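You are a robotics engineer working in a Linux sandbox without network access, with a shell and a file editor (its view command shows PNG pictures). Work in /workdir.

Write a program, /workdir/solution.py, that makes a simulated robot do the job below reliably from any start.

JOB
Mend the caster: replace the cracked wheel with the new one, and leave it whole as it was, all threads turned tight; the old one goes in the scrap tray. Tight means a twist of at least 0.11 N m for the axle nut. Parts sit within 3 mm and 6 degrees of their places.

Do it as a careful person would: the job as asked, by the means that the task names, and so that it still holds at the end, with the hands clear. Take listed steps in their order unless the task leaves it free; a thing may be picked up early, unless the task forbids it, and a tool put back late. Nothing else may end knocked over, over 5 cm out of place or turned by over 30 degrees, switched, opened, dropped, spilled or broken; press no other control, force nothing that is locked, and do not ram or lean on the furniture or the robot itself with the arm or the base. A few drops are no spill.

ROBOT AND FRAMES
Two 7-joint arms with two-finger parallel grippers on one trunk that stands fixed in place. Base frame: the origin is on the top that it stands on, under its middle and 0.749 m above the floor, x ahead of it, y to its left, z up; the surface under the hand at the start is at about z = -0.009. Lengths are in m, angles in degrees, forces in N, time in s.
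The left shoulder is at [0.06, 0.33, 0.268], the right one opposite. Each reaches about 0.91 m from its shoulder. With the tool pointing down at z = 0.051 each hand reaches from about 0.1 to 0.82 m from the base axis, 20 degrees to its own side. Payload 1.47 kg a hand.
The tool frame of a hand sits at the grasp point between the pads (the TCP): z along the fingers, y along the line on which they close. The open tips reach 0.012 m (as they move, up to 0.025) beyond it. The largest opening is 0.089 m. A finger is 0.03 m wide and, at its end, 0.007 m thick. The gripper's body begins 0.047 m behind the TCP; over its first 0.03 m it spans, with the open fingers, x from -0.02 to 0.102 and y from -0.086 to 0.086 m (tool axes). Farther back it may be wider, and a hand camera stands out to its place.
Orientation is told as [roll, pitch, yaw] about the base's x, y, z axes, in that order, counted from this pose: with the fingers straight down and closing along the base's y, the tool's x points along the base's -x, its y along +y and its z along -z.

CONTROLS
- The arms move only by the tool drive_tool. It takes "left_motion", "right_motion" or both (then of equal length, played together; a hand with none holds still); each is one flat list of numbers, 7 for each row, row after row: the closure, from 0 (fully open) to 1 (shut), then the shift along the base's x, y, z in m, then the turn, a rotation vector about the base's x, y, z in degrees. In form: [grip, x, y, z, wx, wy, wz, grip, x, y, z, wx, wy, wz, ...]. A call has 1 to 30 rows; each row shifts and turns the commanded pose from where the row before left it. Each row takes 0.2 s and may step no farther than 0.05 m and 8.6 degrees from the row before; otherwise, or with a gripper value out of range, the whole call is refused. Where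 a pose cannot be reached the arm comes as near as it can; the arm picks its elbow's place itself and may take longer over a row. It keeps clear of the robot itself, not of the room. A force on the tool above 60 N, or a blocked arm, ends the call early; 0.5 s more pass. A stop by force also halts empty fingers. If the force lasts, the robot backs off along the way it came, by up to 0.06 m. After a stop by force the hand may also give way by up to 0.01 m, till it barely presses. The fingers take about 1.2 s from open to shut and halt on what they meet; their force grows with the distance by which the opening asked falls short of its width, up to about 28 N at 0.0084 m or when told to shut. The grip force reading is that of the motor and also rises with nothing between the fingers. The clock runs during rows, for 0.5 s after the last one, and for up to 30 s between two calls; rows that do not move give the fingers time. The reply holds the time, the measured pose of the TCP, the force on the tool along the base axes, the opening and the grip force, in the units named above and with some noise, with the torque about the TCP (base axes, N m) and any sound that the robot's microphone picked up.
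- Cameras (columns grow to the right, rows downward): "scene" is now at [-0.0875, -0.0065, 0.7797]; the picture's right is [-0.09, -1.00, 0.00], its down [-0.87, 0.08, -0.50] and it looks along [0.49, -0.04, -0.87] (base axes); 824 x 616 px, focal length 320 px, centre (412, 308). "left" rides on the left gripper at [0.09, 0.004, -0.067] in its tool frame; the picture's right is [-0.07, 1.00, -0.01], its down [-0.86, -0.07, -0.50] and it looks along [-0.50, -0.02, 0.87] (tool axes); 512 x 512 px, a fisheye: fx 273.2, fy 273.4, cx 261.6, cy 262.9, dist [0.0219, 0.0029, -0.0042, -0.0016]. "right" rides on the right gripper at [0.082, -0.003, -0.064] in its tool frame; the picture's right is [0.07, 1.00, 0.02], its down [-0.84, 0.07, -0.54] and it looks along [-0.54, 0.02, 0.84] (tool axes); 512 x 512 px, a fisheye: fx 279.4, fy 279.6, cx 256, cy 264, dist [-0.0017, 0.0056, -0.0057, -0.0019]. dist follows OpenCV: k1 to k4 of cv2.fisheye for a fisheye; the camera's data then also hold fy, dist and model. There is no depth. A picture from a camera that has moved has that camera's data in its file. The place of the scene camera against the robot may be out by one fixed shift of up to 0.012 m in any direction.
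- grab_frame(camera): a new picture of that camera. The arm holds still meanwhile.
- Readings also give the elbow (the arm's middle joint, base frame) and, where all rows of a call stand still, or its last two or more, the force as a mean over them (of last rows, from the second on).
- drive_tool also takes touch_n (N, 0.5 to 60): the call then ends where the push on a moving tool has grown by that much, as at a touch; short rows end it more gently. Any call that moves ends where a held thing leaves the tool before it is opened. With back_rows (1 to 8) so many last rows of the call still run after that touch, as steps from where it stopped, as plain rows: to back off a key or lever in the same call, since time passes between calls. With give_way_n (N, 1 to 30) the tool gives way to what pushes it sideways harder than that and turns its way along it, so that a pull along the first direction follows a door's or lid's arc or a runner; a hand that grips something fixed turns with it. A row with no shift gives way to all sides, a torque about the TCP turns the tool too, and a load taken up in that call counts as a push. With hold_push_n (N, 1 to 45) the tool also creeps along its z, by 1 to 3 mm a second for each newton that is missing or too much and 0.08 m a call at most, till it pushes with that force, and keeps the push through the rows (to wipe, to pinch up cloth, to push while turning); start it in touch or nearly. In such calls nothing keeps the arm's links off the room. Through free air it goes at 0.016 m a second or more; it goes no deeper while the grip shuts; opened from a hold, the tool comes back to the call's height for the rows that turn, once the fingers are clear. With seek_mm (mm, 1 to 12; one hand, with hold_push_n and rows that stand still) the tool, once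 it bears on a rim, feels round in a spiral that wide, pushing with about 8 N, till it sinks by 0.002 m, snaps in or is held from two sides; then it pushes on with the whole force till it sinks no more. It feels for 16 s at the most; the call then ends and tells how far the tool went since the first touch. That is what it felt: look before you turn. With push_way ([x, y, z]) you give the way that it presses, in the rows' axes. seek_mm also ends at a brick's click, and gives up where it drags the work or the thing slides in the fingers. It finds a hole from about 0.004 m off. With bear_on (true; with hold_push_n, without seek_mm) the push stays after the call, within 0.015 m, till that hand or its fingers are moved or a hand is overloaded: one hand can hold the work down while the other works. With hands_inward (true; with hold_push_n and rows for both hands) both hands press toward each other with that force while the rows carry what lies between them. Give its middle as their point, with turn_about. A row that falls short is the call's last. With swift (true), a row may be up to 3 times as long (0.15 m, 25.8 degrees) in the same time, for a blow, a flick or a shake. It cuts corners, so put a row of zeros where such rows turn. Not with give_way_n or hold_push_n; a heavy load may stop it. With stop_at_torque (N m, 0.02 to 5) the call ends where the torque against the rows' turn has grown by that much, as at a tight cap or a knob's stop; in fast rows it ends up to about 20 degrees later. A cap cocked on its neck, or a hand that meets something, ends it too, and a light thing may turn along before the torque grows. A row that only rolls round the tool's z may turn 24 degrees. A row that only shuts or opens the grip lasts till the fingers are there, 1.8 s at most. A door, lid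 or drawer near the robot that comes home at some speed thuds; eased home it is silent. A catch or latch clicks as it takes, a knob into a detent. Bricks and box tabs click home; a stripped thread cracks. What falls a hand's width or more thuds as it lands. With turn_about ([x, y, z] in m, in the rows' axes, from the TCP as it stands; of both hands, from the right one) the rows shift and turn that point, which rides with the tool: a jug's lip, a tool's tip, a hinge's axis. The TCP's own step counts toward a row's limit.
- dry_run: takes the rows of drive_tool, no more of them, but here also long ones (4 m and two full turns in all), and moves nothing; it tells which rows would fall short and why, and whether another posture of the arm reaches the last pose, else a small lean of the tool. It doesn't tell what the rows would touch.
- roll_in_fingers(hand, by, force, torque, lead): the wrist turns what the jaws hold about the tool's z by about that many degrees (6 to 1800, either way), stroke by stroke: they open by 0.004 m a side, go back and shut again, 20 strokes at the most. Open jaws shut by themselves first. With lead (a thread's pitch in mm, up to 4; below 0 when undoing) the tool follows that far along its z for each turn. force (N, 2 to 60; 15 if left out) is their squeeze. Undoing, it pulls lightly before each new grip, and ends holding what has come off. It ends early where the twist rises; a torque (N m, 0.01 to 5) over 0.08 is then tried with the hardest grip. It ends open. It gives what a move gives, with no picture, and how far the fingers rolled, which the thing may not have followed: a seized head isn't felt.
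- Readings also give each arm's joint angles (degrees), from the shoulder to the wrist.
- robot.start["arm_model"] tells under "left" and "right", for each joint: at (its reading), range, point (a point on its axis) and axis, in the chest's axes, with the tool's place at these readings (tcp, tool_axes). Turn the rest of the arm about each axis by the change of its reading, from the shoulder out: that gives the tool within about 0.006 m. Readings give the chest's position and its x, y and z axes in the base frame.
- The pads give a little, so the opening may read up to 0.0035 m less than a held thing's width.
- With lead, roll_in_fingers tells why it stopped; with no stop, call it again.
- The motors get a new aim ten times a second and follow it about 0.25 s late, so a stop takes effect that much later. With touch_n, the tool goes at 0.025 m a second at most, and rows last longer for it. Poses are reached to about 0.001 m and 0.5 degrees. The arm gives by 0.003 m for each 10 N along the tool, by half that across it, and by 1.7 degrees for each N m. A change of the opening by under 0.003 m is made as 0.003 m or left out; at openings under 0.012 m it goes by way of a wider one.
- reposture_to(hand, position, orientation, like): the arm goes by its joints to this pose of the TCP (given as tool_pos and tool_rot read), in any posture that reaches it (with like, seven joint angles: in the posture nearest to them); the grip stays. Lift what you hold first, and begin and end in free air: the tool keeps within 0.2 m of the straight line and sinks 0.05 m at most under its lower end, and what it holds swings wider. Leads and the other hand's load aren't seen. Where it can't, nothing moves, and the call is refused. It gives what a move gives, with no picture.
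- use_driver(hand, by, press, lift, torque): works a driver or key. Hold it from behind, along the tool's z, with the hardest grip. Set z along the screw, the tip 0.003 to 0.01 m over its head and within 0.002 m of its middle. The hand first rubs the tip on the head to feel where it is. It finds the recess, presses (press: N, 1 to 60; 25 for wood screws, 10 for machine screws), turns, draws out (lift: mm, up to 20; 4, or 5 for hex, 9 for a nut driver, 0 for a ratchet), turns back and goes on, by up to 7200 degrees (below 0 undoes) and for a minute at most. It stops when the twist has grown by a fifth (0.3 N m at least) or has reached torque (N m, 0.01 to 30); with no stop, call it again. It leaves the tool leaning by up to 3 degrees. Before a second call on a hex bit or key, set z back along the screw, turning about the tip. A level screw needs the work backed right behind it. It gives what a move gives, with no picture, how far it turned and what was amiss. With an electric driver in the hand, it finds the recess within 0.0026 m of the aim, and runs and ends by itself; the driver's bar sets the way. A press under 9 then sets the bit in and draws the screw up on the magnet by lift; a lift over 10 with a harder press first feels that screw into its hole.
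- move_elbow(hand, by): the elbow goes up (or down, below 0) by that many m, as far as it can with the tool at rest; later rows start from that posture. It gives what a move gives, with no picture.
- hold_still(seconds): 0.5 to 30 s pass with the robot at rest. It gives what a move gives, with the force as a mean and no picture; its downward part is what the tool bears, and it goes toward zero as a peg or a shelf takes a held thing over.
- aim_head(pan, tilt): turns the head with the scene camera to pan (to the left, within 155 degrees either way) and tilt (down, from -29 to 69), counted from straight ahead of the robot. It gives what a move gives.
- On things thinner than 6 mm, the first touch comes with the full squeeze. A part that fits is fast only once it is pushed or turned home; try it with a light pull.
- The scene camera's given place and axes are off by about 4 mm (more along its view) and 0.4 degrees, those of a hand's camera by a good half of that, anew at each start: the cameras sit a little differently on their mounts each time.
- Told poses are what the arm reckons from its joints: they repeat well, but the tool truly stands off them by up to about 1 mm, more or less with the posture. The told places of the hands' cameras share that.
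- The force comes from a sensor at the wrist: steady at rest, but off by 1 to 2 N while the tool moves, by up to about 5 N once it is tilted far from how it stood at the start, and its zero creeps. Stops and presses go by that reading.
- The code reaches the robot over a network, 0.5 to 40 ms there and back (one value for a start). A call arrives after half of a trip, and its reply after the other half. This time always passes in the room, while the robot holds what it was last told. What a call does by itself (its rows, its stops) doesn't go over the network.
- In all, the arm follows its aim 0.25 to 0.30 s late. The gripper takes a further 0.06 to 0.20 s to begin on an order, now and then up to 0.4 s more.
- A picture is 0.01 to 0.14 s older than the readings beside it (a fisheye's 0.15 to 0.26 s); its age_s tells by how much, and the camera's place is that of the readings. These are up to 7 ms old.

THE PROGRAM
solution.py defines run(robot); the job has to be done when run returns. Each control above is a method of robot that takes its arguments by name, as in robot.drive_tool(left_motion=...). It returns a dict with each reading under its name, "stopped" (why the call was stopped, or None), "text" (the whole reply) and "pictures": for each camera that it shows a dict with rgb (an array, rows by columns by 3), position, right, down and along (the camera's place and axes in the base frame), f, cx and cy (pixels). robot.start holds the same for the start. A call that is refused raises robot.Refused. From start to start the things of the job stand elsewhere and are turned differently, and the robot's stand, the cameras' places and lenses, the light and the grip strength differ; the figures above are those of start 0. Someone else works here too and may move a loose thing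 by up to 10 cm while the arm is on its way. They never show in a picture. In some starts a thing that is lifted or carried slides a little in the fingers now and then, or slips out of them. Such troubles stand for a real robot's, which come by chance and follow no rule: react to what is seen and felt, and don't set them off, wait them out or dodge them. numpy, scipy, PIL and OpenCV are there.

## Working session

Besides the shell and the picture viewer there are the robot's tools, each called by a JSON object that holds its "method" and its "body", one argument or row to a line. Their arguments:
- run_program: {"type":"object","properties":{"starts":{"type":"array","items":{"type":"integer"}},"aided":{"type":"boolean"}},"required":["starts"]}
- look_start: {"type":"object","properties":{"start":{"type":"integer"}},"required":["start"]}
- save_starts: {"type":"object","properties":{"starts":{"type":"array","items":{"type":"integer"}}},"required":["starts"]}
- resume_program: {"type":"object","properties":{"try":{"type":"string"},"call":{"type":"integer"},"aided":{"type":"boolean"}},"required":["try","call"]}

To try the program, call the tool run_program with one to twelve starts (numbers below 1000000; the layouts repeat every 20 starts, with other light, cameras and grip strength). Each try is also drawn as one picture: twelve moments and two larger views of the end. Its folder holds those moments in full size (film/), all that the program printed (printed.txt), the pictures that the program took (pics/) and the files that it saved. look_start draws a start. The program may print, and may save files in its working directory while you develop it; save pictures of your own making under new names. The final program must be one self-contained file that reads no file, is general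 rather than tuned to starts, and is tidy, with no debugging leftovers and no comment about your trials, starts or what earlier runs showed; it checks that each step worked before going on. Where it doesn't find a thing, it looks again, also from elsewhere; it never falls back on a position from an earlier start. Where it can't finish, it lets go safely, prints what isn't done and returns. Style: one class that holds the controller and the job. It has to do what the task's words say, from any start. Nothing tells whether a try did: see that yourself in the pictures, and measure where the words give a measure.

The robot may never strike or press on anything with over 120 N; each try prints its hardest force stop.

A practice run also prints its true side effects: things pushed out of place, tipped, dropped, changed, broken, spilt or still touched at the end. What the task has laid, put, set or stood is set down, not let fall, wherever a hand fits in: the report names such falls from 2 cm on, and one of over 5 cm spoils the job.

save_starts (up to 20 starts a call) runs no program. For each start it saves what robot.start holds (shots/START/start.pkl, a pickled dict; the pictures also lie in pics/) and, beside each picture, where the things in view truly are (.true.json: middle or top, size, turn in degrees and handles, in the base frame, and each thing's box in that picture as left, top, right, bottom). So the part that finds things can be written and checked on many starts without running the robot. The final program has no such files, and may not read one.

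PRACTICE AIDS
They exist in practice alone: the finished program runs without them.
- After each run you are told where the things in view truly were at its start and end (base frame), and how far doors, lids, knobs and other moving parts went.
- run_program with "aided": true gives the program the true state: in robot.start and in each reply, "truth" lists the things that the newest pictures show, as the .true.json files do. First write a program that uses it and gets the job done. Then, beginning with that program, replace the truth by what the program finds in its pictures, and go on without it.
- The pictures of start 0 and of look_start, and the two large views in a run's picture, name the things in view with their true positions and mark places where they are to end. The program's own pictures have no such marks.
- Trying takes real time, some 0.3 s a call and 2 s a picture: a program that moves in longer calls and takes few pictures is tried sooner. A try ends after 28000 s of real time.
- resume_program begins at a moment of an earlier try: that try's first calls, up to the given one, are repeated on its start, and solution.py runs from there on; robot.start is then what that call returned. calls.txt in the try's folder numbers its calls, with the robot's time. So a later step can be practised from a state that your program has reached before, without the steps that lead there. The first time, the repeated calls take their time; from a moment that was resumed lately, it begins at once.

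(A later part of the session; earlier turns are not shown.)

```bash
cd /workdir && ls && wc -l sol.py && sed -n 1,420p sol.py
```

```text
__pycache__
aided.py
core0.py
dev.py
ed.py
exp.py
inj.py
kin.py
lg.sh
log.txt
mk.sh
mont.py
p1.py
pf.py
pics
pl.py
rs.py
runs
shots
sol.py
sol_v1.py
solution.py
start0
t1.py
t2.py
t3.py
t4.py
t5.py
t6.py
tr.py
v
vis.py
1112 sol.py
"""Mends a caster that is clamped to the table with its axle upright.

One hand takes cap, nut, washer, spacer, guard and bearing off the axle and sets them down on free spots of the table,
lays the cracked wheel in the scrap tray, and builds the stack up again on the new wheel. The cameras say where things
lie; heights and the line of the axle are felt. Lengths are in metres, angles in degrees, forces in newtons.
"""
from dataclasses import dataclass
from typing import Callable, Optional

import cv2
import numpy as np
from scipy import ndimage

SHOULDER = {"left": np.array([0.06, 0.33]), "right": np.array([0.06, -0.33])}
SIDE = {"left": 1, "right": -1}
OTHER = {"left": "right", "right": "left"}
FULL_GAP = 0.089
FULL_REACH = 0.722
AXLE_TOP = 0.117
CAP_TOP = 0.124
MAP_CELL = 0.004
ATTEMPTS = 6
SEAT_TOLERANCE = 0.0015
TRAY_RIM = 0.035
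TRAY_FLOOR = 0.004
NUT_PITCH_MM = 1.5
NUT_TORQUE = 0.19
LEAN_FORWARD = 30  # how far the tool can lean at the table, toward its camera
LEAN_BACK = 66  # and away from it
BODY_OUTLINE = np.array([(x, side * y) for side in (-1, 1)
                         for x, y in ((-0.03, 0.03), (-0.03, 0.086), (0.03, 0.086), (0.065, 0.04), (0.105, 0.03))])
FINGER_OUTLINE = np.array([(x, y) for x in (-0.01, 0.022) for y in (-0.04, -0.02, 0.02, 0.04)])
LEANING_OUTLINE = np.array([(x, y) for x in (-0.06, -0.12, -0.2, -0.28) for y in (-0.06, 0, 0.06)])
UP = np.array([0.0, 0.0, 1.0])


def wrap(angle):
    return (angle + 180) % 360 - 180


def heading(angle):
    return np.array([np.cos(np.radians(angle)), np.sin(np.radians(angle))])


def tool_axes(yaw):
    """The x and y axes, as rows, of a tool that points straight down."""
    return np.array([-heading(yaw), heading(yaw + 90)])


def distance(a, b):
    return np.linalg.norm(np.asarray(a) - b, axis=-1)


def nearest(points, target):
    return points[np.argmin(distance(points, target))]


def unit(vectors):
    return vectors / np.maximum(distance(vectors, 0), 1e-9)[..., None]


def tip_reach(gap):
    """How far the finger tips stand out beyond the TCP at this opening."""
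    return np.interp(gap, [0, 0.017, 0.027, 0.04, 0.055, 0.07, 0.089],
                     [0.0239, 0.0248, 0.0247, 0.0237, 0.0218, 0.0184, 0.012])


def ramp(value, zero, one):
    return np.clip((value - zero) / (one - zero), 0, 1)


def red(r, g, b):
    return ramp((r - np.maximum(g, b)) / (r + 20), 0.25, 0.45)


def blue(r, g, b):
    return ramp((b - r) / (b + 20), 0.2, 0.35)


def brass(r, g, b):
    return ramp((np.minimum(r, g) - b) / (r + 20), 0.1, 0.2)


def steel(r, g, b):
    return ramp(abs(r - b) / (np.maximum(r, b) + 20), 0.4, 0.25)


def black(r, g, b):
    value = np.maximum(np.maximum(r, g), b)
    return ramp(value / (np.median(value) + 1), 0.9, 0.6) * (1 - red(r, g, b)) * (1 - blue(r, g, b))


def channels(colours):
    return np.moveaxis(colours, -1, 0)


def project(picture, points):
    """Pixel columns and rows of base-frame points, and whether they lie in the picture."""
    rays = points - picture["position"]
    x, y, z = (rays @ np.asarray(picture[axis]) for axis in ("right", "down", "along"))
    off_axis = np.maximum(np.hypot(x, y), 1e-9)
    angle = np.arctan2(off_axis, z)
    if picture.get("model") == "fisheye":
        scale = angle * np.polyval([*picture["dist"][::-1], 1], angle ** 2) / off_axis
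    else:
        scale = 1 / np.maximum(z, 1e-6)
    cols = picture["cx"] + picture["f"] * scale * x
    rows = picture["cy"] + picture.get("fy", picture["f"]) * scale * y
    height, width = picture["rgb"].shape[:2]
    return cols, rows, (angle < 1.02) & (cols > 1) & (cols < width - 2) & (rows > 1) & (rows < height - 2)


def square_grid(centre, half, cell):
    steps = np.arange(-round(half / cell), round(half / cell) + 1) * cell
    return np.stack(np.meshgrid(centre[0] + steps, centre[1] + steps, indexing="ij"), axis=-1)


def plan_view(picture, grid, z):
    """The picture's colours on a level grid at height z, and which cells it shows."""
    cols, rows, seen = project(picture, np.dstack([grid, np.full(grid.shape[:2], z)]))
    colours = cv2.remap(picture["rgb"].astype(np.float32), cols.astype(np.float32), rows.astype(np.float32),
                        cv2.INTER_LINEAR, borderMode=cv2.BORDER_REPLICATE)
    return colours, seen


def correlate(values, kernel):
    return cv2.filter2D(values.astype(np.float32), -1, kernel.astype(np.float32), borderType=cv2.BORDER_CONSTANT)


def ring_mean(values, inner, outer):
    """Mean of the values over a ring round each cell; the radii are in cells."""
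    radius = distance(square_grid((0, 0), outer + 1, 1), 0)
    ring = (radius >= inner) & (radius <= outer)
    return correlate(values, ring / ring.sum())


def gradients(colours):
    """The gradient of each colour channel as a complex number."""
    along_x, along_y = np.gradient(cv2.GaussianBlur(np.sqrt(colours + 4), (0, 0), 1.2), axis=(0, 1))
    return along_x + 1j * along_y


def edge_field(colours):
    """Edges as complex numbers: 1 long where they are clear, and at twice the angle of the gradient."""
    slopes = gradients(colours)
    return (slopes ** 2).sum(-1) / ((abs(slopes) ** 2).sum(-1) + 0.03)


def circle_fits(colours, seen, radii):
    """For each radius (in cells) and each cell, how far edges run along that circle round it; 1 is all the way."""
    edges = seen * edge_field(colours)
    offsets = square_grid((0, 0), max(radii) + 3, 1) @ [1, 1j]
    for radius in radii:
        weights = np.exp(-(abs(offsets) - radius) ** 2)
        kernel = weights / weights.sum() * np.exp(2j * np.angle(offsets))
        yield correlate(edges.real, kernel.real) + correlate(edges.imag, kernel.imag)


def peak(score, grid):
    index = np.unravel_index(np.argmax(score), score.shape)
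    return grid[index].copy(), float(score[index])


@dataclass(eq=False)
class Part:
    """A part of the stack, with the measures that it has on a caster of nominal size."""
    name: str
    width: float  # where the fingers take it
    radius: float
    height: float
    seat: float  # of its foot above the table when it is on the axle
    grip: float  # of the finger tips above its foot
    colour: Callable
    circles: dict  # radii of its round edges, by their height above its foot
    slack: float = 0.002  # how far above its seat it may come to rest when it is merely slipped on
    hollow: tuple = ()  # radii of the edges that show only when it lies upside down
    place: Optional[np.ndarray] = None  # where it was last seen or left, when off the axle

    @property
    def is_wheel(self):
        return "wheel" in self.name

    def half_height(self, axes):
        """From its middle down to its lowest point, for any directions of its axis."""
        upright = np.minimum(abs(axes[..., 2]), 1)
        return upright * self.height / 2 + np.sqrt(1 - upright ** 2) * self.radius


def make_parts():
    """The parts of the stack from the top down, and then the new wheel."""
    wheel_circles = {0.031: (0.0139, 0.019, 0.045, 0.049), 0.016: (0.06,)}
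    bearing_circles = {0.0155: (0.0053, 0.0081, 0.0113, 0.0136)}
    cap_circles = {0.0156: (0.0096,), 0: (0.0096,)}
    return [Part("cap", 0.0192, 0.0096, 0.0156, 0.1084, 0.002, black, cap_circles, slack=0.0035, hollow=(0.005,)),
            Part("nut", 0.0174, 0.009, 0.0105, 0.096, 0.001, steel, {0.0105: (0.0048, 0.0088)}, slack=0.016),
            Part("washer", 0.0265, 0.0133, 0.004, 0.0912, 0.0004, brass, {0.004: (0.0053, 0.0134)}),
            Part("spacer", 0.018, 0.009, 0.0087, 0.0825, 0.001, steel, {0.0087: (0.0051, 0.0092)}),
            Part("guard", 0.054, 0.027, 0.0115, 0.071, 0.0015, red, {0.0115: (0.005, 0.027)}, hollow=(0.0235,)),
            Part("bearing", 0.0265, 0.0133, 0.0155, 0.0635, 0.0082, steel, bearing_circles, slack=0.0085),
            Part("cracked wheel", 0.038, 0.06, 0.031, 0.039, 0.022, black, wheel_circles),
            Part("new wheel", 0.038, 0.06, 0.031, 0.039, 0.022, blue, wheel_circles)]


def arc(radius, z, start, end, count):
    return np.column_stack([radius * heading(np.linspace(start, end, count)).T, np.full(count, z)])


def pose_judge(picture, part, size):
    """A function that tells how well the part fits the picture, from 0 to 1, for many middles and axes at once."""
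    colours = cv2.resize(picture["rgb"], None, fx=2, fy=2, interpolation=cv2.INTER_CUBIC).astype(np.float32)
    edges, tint = edge_field(colours), part.colour(*channels(cv2.blur(colours, (5, 5))))
    hexagonal = part.name == "nut"
    radius, corners = (part.width / np.sqrt(3), 4) if hexagonal else (part.radius, 9)
    rim = min(part.height / 2, 0.008)
    far, near = arc(radius, -rim, 0, 180, corners), arc(radius, rim, 180, 360, corners)
    sides = [np.linspace(corner, corner + 2 * rim * UP, 4) for corner in (far if hexagonal else far[[0, -1]])]
    face_radii = [inner for inner in part.circles[part.height] if inner < 0.9 * part.radius]

    def pixels(points):
        cols, rows, seen = project(picture, points)
        return (2 * rows + 1 + 1j * (2 * cols + 1)) * seen

    def read(values, spots):
        return values[spots.real.astype(int), spots.imag.astype(int)]

    def log_fit(lines):
        spots = pixels(lines)
        steps = np.diff(spots) + 1e-6
        fits = -(read(edges, spots[:, 1:] - steps / 2) * np.conj(steps) ** 2).real / abs(steps)
        return np.log(np.maximum(fits.sum(1) / abs(steps).sum(1), 0.1))

    def judge(middles, axes, more_radii=()):
        sight = unit(picture["position"] - middles)
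        facing = (axes * sight).sum(-1)
        front = axes * np.sign(facing)[:, None]
        across = unit(np.cross(front, sight))
        if hexagonal:
            level = unit(np.cross(UP, front))
            plane = np.stack([level, np.cross(front, level)])
            angle = np.degrees(np.arctan2(*(plane * across).sum(-1)[::-1]))
            across = (plane * heading(60 * np.round(angle / 60))[..., None]).sum(0)
        frames = np.stack([across, np.cross(across, front), front], 1) * size
        faces = [arc(inner, part.height / 2, 0, 360, 13) for inner in (*face_radii, *more_radii)]
        weights = [np.full(len(axes), 0.3)] * 2 + [0.2 * (1 - facing ** 4)] * len(sides) + [abs(facing)] * len(faces)
        fits = [log_fit(middles[:, None] + line @ frames) for line in (far, near, *sides, *faces)]
        body = pixels(middles[:, None] + arc(0.72 * part.radius, 0.3 * rim, 0, 300, 6) @ frames)
        return np.exp(np.average(fits, 0, weights)) * ramp(read(tint, body).mean(1), 0, 0.6)

    return judge


def best_pose(judges, likelihood, middles, axes, eye):
    """Sifts guesses at a pose by the first picture, taken from eye, and improves the best by all the pictures."""
    random = np.random.default_rng(0)
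    scores = judges[0](middles, axes) * likelihood(middles, axes)
    for stage, keep in enumerate((1500, 500, 150, 50, 20, 8, 4, 1)):
        best, count = np.argsort(-scores)[:keep], int(300 / keep ** 0.35)
        noise = random.normal(size=(3, keep, count, 3)) * np.linspace(0, 1.5 * 0.7 ** stage, count)[:, None]
        middles = middles[best, None] + 0.0015 * noise[0] + 0.025 * noise[1, ..., :1] * unit(eye - middles[best, None])
        poses = middles.reshape(-1, 3), unit(axes[best, None] + 0.3 * noise[2]).reshape(-1, 3)
        scores = np.prod([judge(*poses) for judge in judges], 0) ** (1 / len(judges)) * likelihood(*poses)
        winners = scores.reshape(keep, count).argmax(1) + count * np.arange(keep)
        middles, axes, scores = poses[0][winners], poses[1][winners], scores[winners]
    return middles[0], axes[0], scores[0]


def map_grid(cell):
    return square_grid((0.25, 0), 0.72, cell)


def find_caster(picture, table):
    """The axle in a scene picture: a red guard on a dark wheel."""
    cell = 0.002
    grid = map_grid(cell)
    colours, seen = plan_view(picture, grid, table + 0.078)
    guard = ring_mean(red(*channels(colours)) * seen, 0.012 / cell, 0.027 / cell)
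    wheel = ring_mean(black(*channels(colours)) * seen, 0.029 / cell, 0.055 / cell)
    place, score = peak(guard * wheel, grid)
    return place if score > 0.25 else None


def find_new_wheel(picture, table):
    """The new wheel in a scene picture: a blue disc on the table."""
    cell = 0.002
    grid = map_grid(cell)
    colours, seen = plan_view(picture, grid, table + 0.028)
    disc = blue(*channels(colours)) * seen
    place, score = peak(ring_mean(disc, 0, 0.046 / cell) - ring_mean(disc, 0.05 / cell, 0.07 / cell), grid)
    return place if score > 0.45 else None


def find_tray(picture, table):
    """The middle of the scrap tray in a scene picture: a yellow square."""
    cell = 0.002
    grid = map_grid(cell)
    colours, seen = plan_view(picture, grid, table + 0.8 * TRAY_RIM)
    colours = cv2.GaussianBlur(colours, (0, 0), 1)
    r, g, b = channels(colours)
    yellow = (np.minimum(r, g) - b) * seen
    rough, strength = peak(ring_mean(yellow, 0, 0.07 / cell), grid)
    away = distance(grid, rough)
    tints = np.dstack([colours / (colours.sum(-1, keepdims=True) + 30), 0.15 * yellow / max(strength, 1)])
    inside, outside = np.median(tints[away < 0.07], 0), np.median(tints[(away > 0.14) & (away < 0.2)], 0)
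    mask = distance(tints, inside) < np.minimum(distance(tints, outside), distance(inside, outside))
    mask = ndimage.binary_fill_holes(ndimage.binary_closing(mask & (away < 0.17), iterations=2))
    labels, count = ndimage.label(ndimage.binary_opening(mask, iterations=4))
    if count == 0:
        return None
    largest = labels == 1 + np.argmax(np.bincount(labels.ravel())[1:])
    middle, sides, _ = cv2.minAreaRect((grid[largest] * 1000).astype(np.float32))
    return np.array(middle) / 1000 if 145 < min(sides) and max(sides) < 235 else None


def find_clutter(picture, table):
    """The map cells in which a scene picture shows anything but the bare table."""
    grid = map_grid(MAP_CELL)
    colours, seen = plan_view(picture, grid, table)
    r, g, b = channels(np.log(cv2.GaussianBlur(colours, (0, 0), 0.8) + 12))
    tints = np.dstack([r - g, g - b, (r + g + b) / 3])
    ahead = seen & (abs(grid[..., 0] - 0.225) < 0.275) & (abs(grid[..., 1]) < 0.6)
    mean, spread = np.median(tints[ahead], 0), np.diag([0.03, 0.05, 0.15]) ** 2
    for _ in range(4):
        unlike = np.sqrt(np.einsum("...i,ij,...j", tints - mean, np.linalg.inv(spread), tints - mean))
        wood = tints[ahead & (unlike <= max(3, np.percentile(unlike[ahead], 10)))]
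        mean, spread = wood.mean(0), np.cov(wood.T) + np.diag([0.01, 0.015, 0.03]) ** 2
    return ndimage.binary_opening((unlike > 4.5) | ~seen, np.ones((2, 2)))


def room_map(obstacles):
    """For each map cell, the distance to the nearest obstacle."""
    return ndimage.distance_transform_edt(~obstacles) * MAP_CELL


def read_map(values, points):
    cells = (np.atleast_2d(points) - map_grid(0.72)[0, 0]) / MAP_CELL
    return ndimage.map_coordinates(values, cells.T, order=1, mode="nearest")


def upright_joints(hand, azimuth, radius, z):
    """Joint angles of an arm that lies in one upright plane, elbow up and tool down."""
    out, up = radius - 0.076, z - 0.021
    upper, upper_bend = np.hypot(0.0525, 0.293), np.arctan2(0.0525, 0.293)
    fore, fore_bend = np.hypot(0.0775, 0.3425), np.arctan2(0.0775, 0.3425)
    bend = np.arccos((out ** 2 + up ** 2 - upper ** 2 - fore ** 2) / (2 * upper * fore))
    lean = np.arctan2(out, up) - np.arctan2(fore * np.sin(bend), upper + fore * np.cos(bend))
    shoulder, elbow = np.degrees([lean - upper_bend, bend + upper_bend + fore_bend])
    return [-SIDE[hand] * azimuth, shoulder, 0, elbow, 0, 180 - shoulder - elbow, 0]


def floats(values):
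    return [float(value) for value in np.ravel(values)]


class Trouble(Exception):
    """A step did not work."""


class NotSeen(Trouble):
    """The pictures do not show the part."""


class OutOfReach(Trouble):
    """The working arm cannot get there."""


class CasterRepair:
    def __init__(self, robot):
        self.robot = robot
        self.reply = robot.start
        self.hand = "left"
        self.aim = self.tcp  # the commanded place of the TCP
        self.opening = FULL_GAP  # the commanded opening
        self.held = None
        self.hang = 0.0  # from the TCP down to the foot of the held part
        self.offset = 0.0  # from the TCP to the middle of the held part, along the tool's x
        self.table = -0.005
        self.size = 1.0  # of this caster against the nominal one
        self.axis = None
        self.work_yaw = 0.0
        self.tray = None
        self.clutter = None  # map of what stood on the table at the start
        self.head_room = None  # map of the distances to tall things
        self.scene_error = np.zeros(2)
        self.camera_errors = {"left": [], "right": []}  # in the tool's axes
        self.parts = make_parts()
        *self.small_parts, self.old_wheel, self.new_wheel = self.parts
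        self.cap, self.nut, _, _, self.guard, self.bearing = self.small_parts

    # ------------------------------------------------------------------ the job

    def run(self):
        steps = [("find the caster, the new wheel and the tray", self.survey, None),
                 ("measure the caster", self.measure_caster, None)]
        steps += [(f"take off the {part.name}", self.take_off, part) for part in self.small_parts]
        steps += [("lay the cracked wheel in the scrap tray", self.scrap, self.old_wheel)]
        steps += [(f"fit the {part.name}", self.fit, part) for part in [self.new_wheel, *self.small_parts[::-1]]]
        try:
            while steps:
                self.insist(*steps[0])
                steps.pop(0)
            print("The caster is mended and the cracked wheel lies in the scrap tray.")
        except (Trouble, self.robot.Refused) as trouble:
            print(f"Stopped, because {trouble}. Not done: {'; '.join(step[0] for step in steps)}.")
        self.withdraw()

    def insist(self, title, step, part):
        """Does a step; after a mishap, sorts that out and does the step again."""
        for attempt in range(ATTEMPTS):
            try:
                if attempt and part:
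                    self.recover(part)
                return step(part) if part else step()
            except Trouble as trouble:
                if attempt == ATTEMPTS - 1:
                    raise
                print(f"Trying again to {title}: {trouble}.")

    def recover(self, part):
        """Leaves the hand empty, and the part either on the axle or upright on the table."""
        if self.held:
```

```bash
cd /workdir && sed -n 420,800p sol.py
```

```text
        if self.held:
            self.set_down(self.free_spot(part), self.table)
        if part.place is None:
            return
        if distance(part.place, self.axis) < 0.08 and self.grip_on_axle(part):
            self.release(on_axle=True)
        else:
            self.retrieve(part)

    def survey(self):
        self.take_up_station(self.hand)
        found = {}
        for pan, tilt in ((0, 64), (30, 60), (-30, 60), (0, 45)):
            self.reply = self.robot.aim_head(pan=pan, tilt=tilt)
            picture = self.scene()
            for finder in (find_caster, find_new_wheel, find_tray):
                if found.get(finder) is None:
                    found[finder] = finder(picture, self.table)
            if all(place is not None for place in found.values()):
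                break
            self.fold(self.hand, 80, 0.36)
        else:
            raise Trouble("the caster, the new wheel or the tray is not to be seen")
        self.axis, self.new_wheel.place, self.tray = found.values()
        self.clutter = find_clutter(picture, self.table)
        self.map_tall_things()
        if distance(self.axis, SHOULDER[self.hand]) < 0.3:
            self.take_up_station(OTHER[self.hand])
        self.fold(self.hand, -20, 0.36)
        self.work_yaw = self.azimuth(self.axis) + 180

    def measure_caster(self):
        """Feels the height of the table and of the cap, and finds the line of the axle by sight and by grip."""
        self.set_opening(0)
        self.travel(self.free_spot(self.cap), self.table + 0.02)
        self.move(z=self.table + 0.05)
        self.table = self.feel_height(self.table - 0.025)
        seen_from_afar = self.axis.copy()
        self.sight_axis()
        self.set_opening(0)
        self.move(self.axis, self.table + CAP_TOP + 0.036)
        size = (self.feel_height(self.table + CAP_TOP - 0.012) - self.table) / CAP_TOP
        if abs(size - 1) > 0.09:
            raise Trouble("the top of the cap was not felt")
        self.size = size
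        if not self.grip_on_axle(self.cap, 90):
            raise Trouble("the cap is not where it was seen")
        self.release(on_axle=True)
        self.scene_error += seen_from_afar - self.axis
        self.new_wheel.place -= seen_from_afar - self.axis

    def take_off(self, part):
        self.fetch(part)
        self.park(part)

    def scrap(self, wheel):
        self.fetch(wheel)
        self.tray = self.look_for_tray()
        self.set_down(self.tray, self.table + TRAY_FLOOR)

    def fit(self, part):
        if part.place is not None:
            self.pick_up(part)
            self.slip_on(part)
        if part is self.nut:
            self.tighten()
        elif self.held:
            self.release(on_axle=True)
        if not self.is_home(part):
            self.pull_off(part)
            raise Trouble(f"the {part.name} did not go home")

    def let_go(self):
        """Sets down whatever is still held on what lies under it."""
        if self.held:
            self.move(z=self.table + self.hang - 0.005, step=0.003, touch=4)
            self.release()

    def withdraw(self):
        for step in (self.let_go, self.draw_back):
            try:
                step()
            except (Trouble, self.robot.Refused) as trouble:
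                print(f"While taking the hand away: {trouble}.")

    # ------------------------------------------------------------------ work on the axle

    def level(self, height):
        """The z of a nominal height on the caster."""
        return self.table + height * self.size

    def fetch(self, part):
        if part.place is None:
            self.pull_off(part)
        else:
            self.pick_up(part)

    def grip_on_axle(self, part, turn=0):
        """Takes hold of the part at its seat. The cap draws the hand to the axle's middle, which tells its line."""
        self.travel(self.axis, self.level(part.seat), [self.work_yaw + turn * SIDE[self.hand]], self.gap_for(part))
        if not self.grip(part, self.axis, self.level(part.seat)):
            return False
        if part is self.cap:
            across = tool_axes(self.yaw)[1]
            self.axis = self.axis + across * (across @ (self.tcp[:2] - self.axis))
        return True

    def pull_off(self, part):
        if not self.grip_on_axle(part):
            raise Trouble(f"the {part.name} was not felt on the axle")
        if part is self.nut:
            self.unscrew()
        self.move(z=self.aim[2] + 0.016, step=0.003)
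        self.move(z=self.travel_height, step=0.008)

    def unscrew(self):
        self.held = None
        for _ in range(6):
            self.reply = self.robot.roll_in_fingers(hand=self.hand, by=-1800, lead=-NUT_PITCH_MM, force=28, torque=0.6)
            self.aim = self.tcp
            if "come off" in self.stop:
                self.held, self.opening = self.nut, 0
                return
            self.opening = self.gap
            if self.aim[2] - self.hang > self.level(AXLE_TOP) - 0.004:
                break
        raise Trouble("the nut did not come off")

    def tighten(self):
        if not self.held and not self.grip_on_axle(self.nut):
            raise Trouble("the nut was not felt on the axle")
        self.held = self.nut.place = None
        for _ in range(5):
            self.reply = self.robot.roll_in_fingers(hand=self.hand, by=1800, lead=NUT_PITCH_MM, force=25,
                                                    torque=NUT_TORQUE)
            self.aim, self.opening = self.tcp, self.gap
            if "torque asked for" in self.stop:
                return
        raise Trouble("the nut did not get tight")

    def slip_on(self, part):
        """Lowers the held part over the axle as far as it goes by itself, feeling for the way wherever it catches."""
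        in_line = self.axis - self.offset * tool_axes(self.work_yaw)[0]
        seated = self.level(part.seat) + self.hang
        self.travel(in_line, seated, [self.work_yaw])
        self.move(z=self.level(AXLE_TOP) + self.hang + 0.007, step=0.005, touch=4)
        self.settle(in_line)
        for seek in (2, 2, 4, 2, None):
            self.move(z=seated - 0.004, step=0.002, touch=4)
            if self.tcp[2] < seated + part.slack:
                break
            if seek is None:
                raise Trouble(f"the {part.name} would not go onto the axle")
            self.drive([self.row()] * 6, hold_push_n=5, seek_mm=seek)
            self.aim = self.tcp
        if part is self.new_wheel:
            self.move(z=self.aim[2] + 0.001)
            self.move(in_line, turn=0)
            self.settle(in_line)
            self.move(z=seated - 0.004, step=0.001, touch=3)

    def coax_bearing(self, turn):
        """Centres the wheel and eases it round under the bearing, which sinks into its pocket as the two line up."""
        if self.grip_on_axle(self.new_wheel, turn):
            share = np.linspace(0, 1, 31)
            path = (0.0014 * np.sin(np.pi * share) * heading(1620 * share)).T
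            self.drive([self.row((*shift, 0)) for shift in np.diff(path, axis=0)])
            self.release(on_axle=True)

    def proud(self, part):
        """How far the top of a part on the axle stands above where it belongs, as the finger tips feel it."""
        top = self.level(part.seat + part.height)
        opening = 0 if part is self.cap else max(0.0132, part.width - 0.01) * self.size
        self.move(z=max(self.aim[2], top + part.slack + 0.005 + tip_reach(opening)), step=0.01)
        self.move(self.axis, turn=0, opening=opening)
        self.set_opening(opening)
        return self.feel_height(top - 0.004) - top

    def is_home(self, part):
        """Tells whether a part sits fully on its seat, after helping it there if need be."""
        if part is self.cap:
            return self.snap_cap()
        for turn in (90, 0, 90, 0) if part is self.bearing else ():
            if self.proud(part) < SEAT_TOLERANCE:
                return True
            self.coax_bearing(turn)
        for force in () if part is self.nut else (20, 42):
            if self.proud(part) < SEAT_TOLERANCE:
                return True
            self.press(force)
        return self.proud(part) < SEAT_TOLERANCE

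    def snap_cap(self):
        self.proud(self.cap)
        for force in (20, 32, 45):
            if "snap" in self.press(force):
                break
        return self.proud(self.cap) < SEAT_TOLERANCE

    # ------------------------------------------------------------------ work on the table

    def park(self, part):
        self.set_down(self.free_spot(part), self.table)
        seen, _ = self.close_look(part)
        if part is not self.cap:
            self.camera_errors[self.hand].append(self.camera_error + tool_axes(self.yaw) @ (seen - part.place))

    def set_down(self, place, floor):
        self.travel(place, floor + self.hang)
        self.move(z=floor + self.hang + 0.05)
        touched = (self.move(z=floor + self.hang + 0.008, step=0.005, touch=3)
                   or self.move(z=floor + self.hang - 0.008, step=0.001, touch=2.5))
        if not touched or self.tcp[2] - self.hang > floor + 0.015:
            raise Trouble(f"the place for the {self.held.name} is not free")
        self.release()

    def pick_up(self, part, may_hand_over=True):
        try:
            yaw = self.go_over(part)
        except OutOfReach:
            if not may_hand_over:
                raise
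            self.hand_over(part)
            yaw = self.go_over(part)
        self.move(part.place, self.table + part.height + 0.037, wrap(yaw - self.yaw))
        if not self.grip(part, part.place, self.table):
            raise Trouble(f"the fingers missed the {part.name}")
        self.rise()

    def go_over(self, part):
        """Brings the open hand close over a part on the table; gives the yaw to take it with."""
        for _ in range(3):
            self.travel(part.place, self.table + part.grip + 0.024, opening=self.gap_for(part))
            seen, yaw = self.close_look(part)
            moved = distance(seen, part.place)
            if moved > (0.002 if part is self.cap else 0.001):
                part.place = seen
            if moved < 0.005:
                return yaw
        raise Trouble(f"the {part.name} does not stay where it is seen")

    def hand_over(self, part):
        """Has the other arm bring a part within reach."""
        worker = self.hand
        self.take_up_station(OTHER[worker])
        try:
            self.pick_up(part, may_hand_over=False)
            self.set_down(self.free_spot(part, SHOULDER), self.table)
        finally:
            self.let_go()
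            self.take_up_station(worker)

    def free_spot(self, part, hands=()):
        """The spot nearest to the axle with room for the part and for the hand."""
        grid = map_grid(MAP_CELL)
        margins = [room_map(self.clutter_now()) - max(part.radius + 0.02, part.width / 2 + 0.045),
                   self.head_room - 0.125, distance(grid, self.axis) - 0.17, distance(grid, 0) - 0.18]
        margins += [0.17 - abs(distance(grid, SHOULDER[hand]) - 0.45) for hand in (self.hand, *hands)]
        margins += [distance(grid, other.place) - part.radius - other.radius - 0.04
                    for other in self.parts if other is not part and other.place is not None]
        return peak(20 * np.minimum(margins, 0).sum(0) - distance(grid, self.axis), grid)[0]

    # ------------------------------------------------------------------ parts that have fallen or been moved

    def retrieve(self, part):
        """Finds a part, however it lies, and sees to it that it stands upright with room for the hand."""
        expected, tried = None, []
        for _ in range(10):
            middle, axis = self.search(part)
            if expected is not None and part.hollow and abs(axis[2]) < 0.5:
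                axis *= np.sign(axis @ expected)
            moved = distance(middle[:2], part.place) > 0.01
            part.place = middle[:2]
            standing = axis[2] > 0.98 and self.lift_of(part, middle, UP) < 0.007
            roomy = read_map(room_map(self.clutter), part.place) > 0.04 and distance(part.place, self.axis) > 0.14
            if standing and (expected is not None or moved and (roomy or part is self.new_wheel)):
                return
            axis_in_hand = self.grip_stray(part, middle, axis, tried)
            if self.held:
                expected, tried = self.stand_up(part, axis_in_hand), []
        raise Trouble(f"the {part.name} could not be stood up again")

    def grip_stray(self, part, middle, axis, tried):
        """Tries to take a part across its level diameter, with a yaw not yet tried.

        Gives the angle by which the part's axis leans toward the -x of the tool, which is left upright.
        """
        tilt, toward = np.degrees([np.arccos(np.clip(axis[2], -1, 1)), np.arctan2(axis[1], axis[0])])
        flat = abs(tilt - 90) > (82 if part.is_wheel else 60)
        yaws = self.roomy_yaws(middle[:2], np.arange(0, 360, 15) if flat else toward + np.array([0, 180]))
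        if not flat and part.hollow:
            yaws = [toward + 180, toward]
        yaws = [yaw for yaw in yaws if all(abs(wrap(yaw - other)) > 35 for other in tried)]
        self.travel(middle[:2], middle[2] + 0.02, yaws, self.gap_for(part))
        tried.append(self.yaw)
        slant = np.degrees(np.arctan2(axis[:2] @ heading(self.yaw), axis[2]))
        half_height = part.half_height(axis) * self.size
        if part.is_wheel:
            lean = np.clip(slant, -LEAN_FORWARD, 45)
            shift, depth = -0.03 * heading(lean)[1], 0
        elif part is self.guard and tilt > 150:
            lean, shift, depth = -LEAN_FORWARD, 0, half_height
        else:
            lean, shift, depth = 0, 0.008, min(half_height + 0.003, 0.008)
        self.lean(lean)
        self.move(middle[:2] + shift * tool_axes(self.yaw)[0])
        self.move(z=middle[2] - depth + tip_reach(part.width), step=0.003, touch=3)
        self.move(z=self.aim[2] + 0.0003 + tip_reach(part.width) - tip_reach(self.opening))
        if self.aim[2] - tip_reach(part.width) < middle[2] + half_height:
            self.clasp(part, middle[:2], middle[2] - half_height)
        self.rise()
        self.lean(-lean)
        return slant - lean

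    def stand_up(self, part, slant):
        """Sets the held part down with the tool leaning so as to right it; gives the way that its axis then points."""
        needed = (15 - slant) % (360 if part.hollow else 180) - 15
        lean = min(needed, LEAN_BACK) if 35 < needed < (200 if part.hollow else 125) else 0
        spot = self.free_spot(part)
        self.travel(spot, self.table + 0.02, self.roomy_yaws(spot, leaning=lean > 0), lean=lean)
        self.move(z=self.table + 0.06 + self.hang)
        self.lean(lean)
        self.move(z=self.table + 0.01, step=0.002, touch=2.5)
        self.release()
        self.move(z=self.table + 0.1, step=0.01)
        self.lean(-lean)
        upward, sideways = heading(slant + lean)
        return np.array([*sideways * heading(self.yaw), upward])

    # ------------------------------------------------------------------ looking

    def scene(self):
        picture = self.robot.grab_frame(camera="scene")["pictures"]["scene"]
        return dict(picture, position=np.array(picture["position"]) - [*self.scene_error, 0])

    @property
    def camera_error(self):
        errors = self.camera_errors[self.hand]
        return np.median(errors, axis=0) if errors else np.zeros(2)

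    def hand_picture(self):
        self.reply = self.robot.hold_still(seconds=0.5)
        picture = self.robot.grab_frame(camera=self.hand)["pictures"][self.hand]
        return dict(picture, position=np.array(picture["position"]) - [*self.camera_error @ tool_axes(self.yaw), 0])

    def clutter_now(self):
        """What stood on the table at the start and what has come since; the largest patch, the arm, is left out."""
        clutter = find_clutter(self.scene(), self.table)
        labels, _ = ndimage.label(clutter)
        return self.clutter | clutter & (labels != np.argmax(np.bincount(labels[clutter])))

    def map_tall_things(self):
        """Takes every large patch that is neither table nor a thing of the job for something tall."""
        grid = map_grid(MAP_CELL)
        patches = ndimage.binary_closing(np.pad(self.clutter, 3, "edge"), iterations=3)[3:-3, 3:-3]
        for place, radius in ((self.tray, 0.11), (self.axis, 0.075), (self.new_wheel.place, 0.07)):
            patches &= distance(grid, place) > radius
        self.head_room = np.maximum(room_map(room_map(~patches) > 0.065) - 0.075, 0)

    def sight_axis(self):
        """Looks at the guard with the hand at two yaws, which tells the axle from the camera's own error."""
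        equations, sightings = [], []
        for yaw in (self.work_yaw, self.work_yaw + 90 * SIDE[self.hand]):
            self.travel(self.axis, self.level(CAP_TOP), [yaw], 0.05)
            cell = 0.0004
            grid = square_grid(self.axis, 0.07, cell)
            colours, seen = plan_view(self.hand_picture(), grid, self.level(self.guard.seat + self.guard.height))
            radii = self.guard.radius / cell * np.arange(0.9, 1.11, 0.02)
            redness = ring_mean(red(*channels(colours)), 0.016 / cell, 0.025 / cell)
            place, score = peak(np.max(list(circle_fits(colours, seen, radii)), 0) * ramp(redness, 0.2, 0.5), grid)
            if score < 0.35:
                self.survey()
                raise Trouble("the guard was not seen from above")
            equations.append(np.hstack([np.eye(2), tool_axes(self.yaw).T]))
            sightings.append(place)
        solution = np.linalg.solve(np.vstack(equations), np.hstack(sightings))
        self.axis = solution[:2]
        self.camera_errors[self.hand] = [self.camera_error + solution[2:]]

    def match(self, picture, part, centre, reach, cell):
        """The best place for the part within reach of the centre, and how well it fits there, from 0 to 1."""
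```

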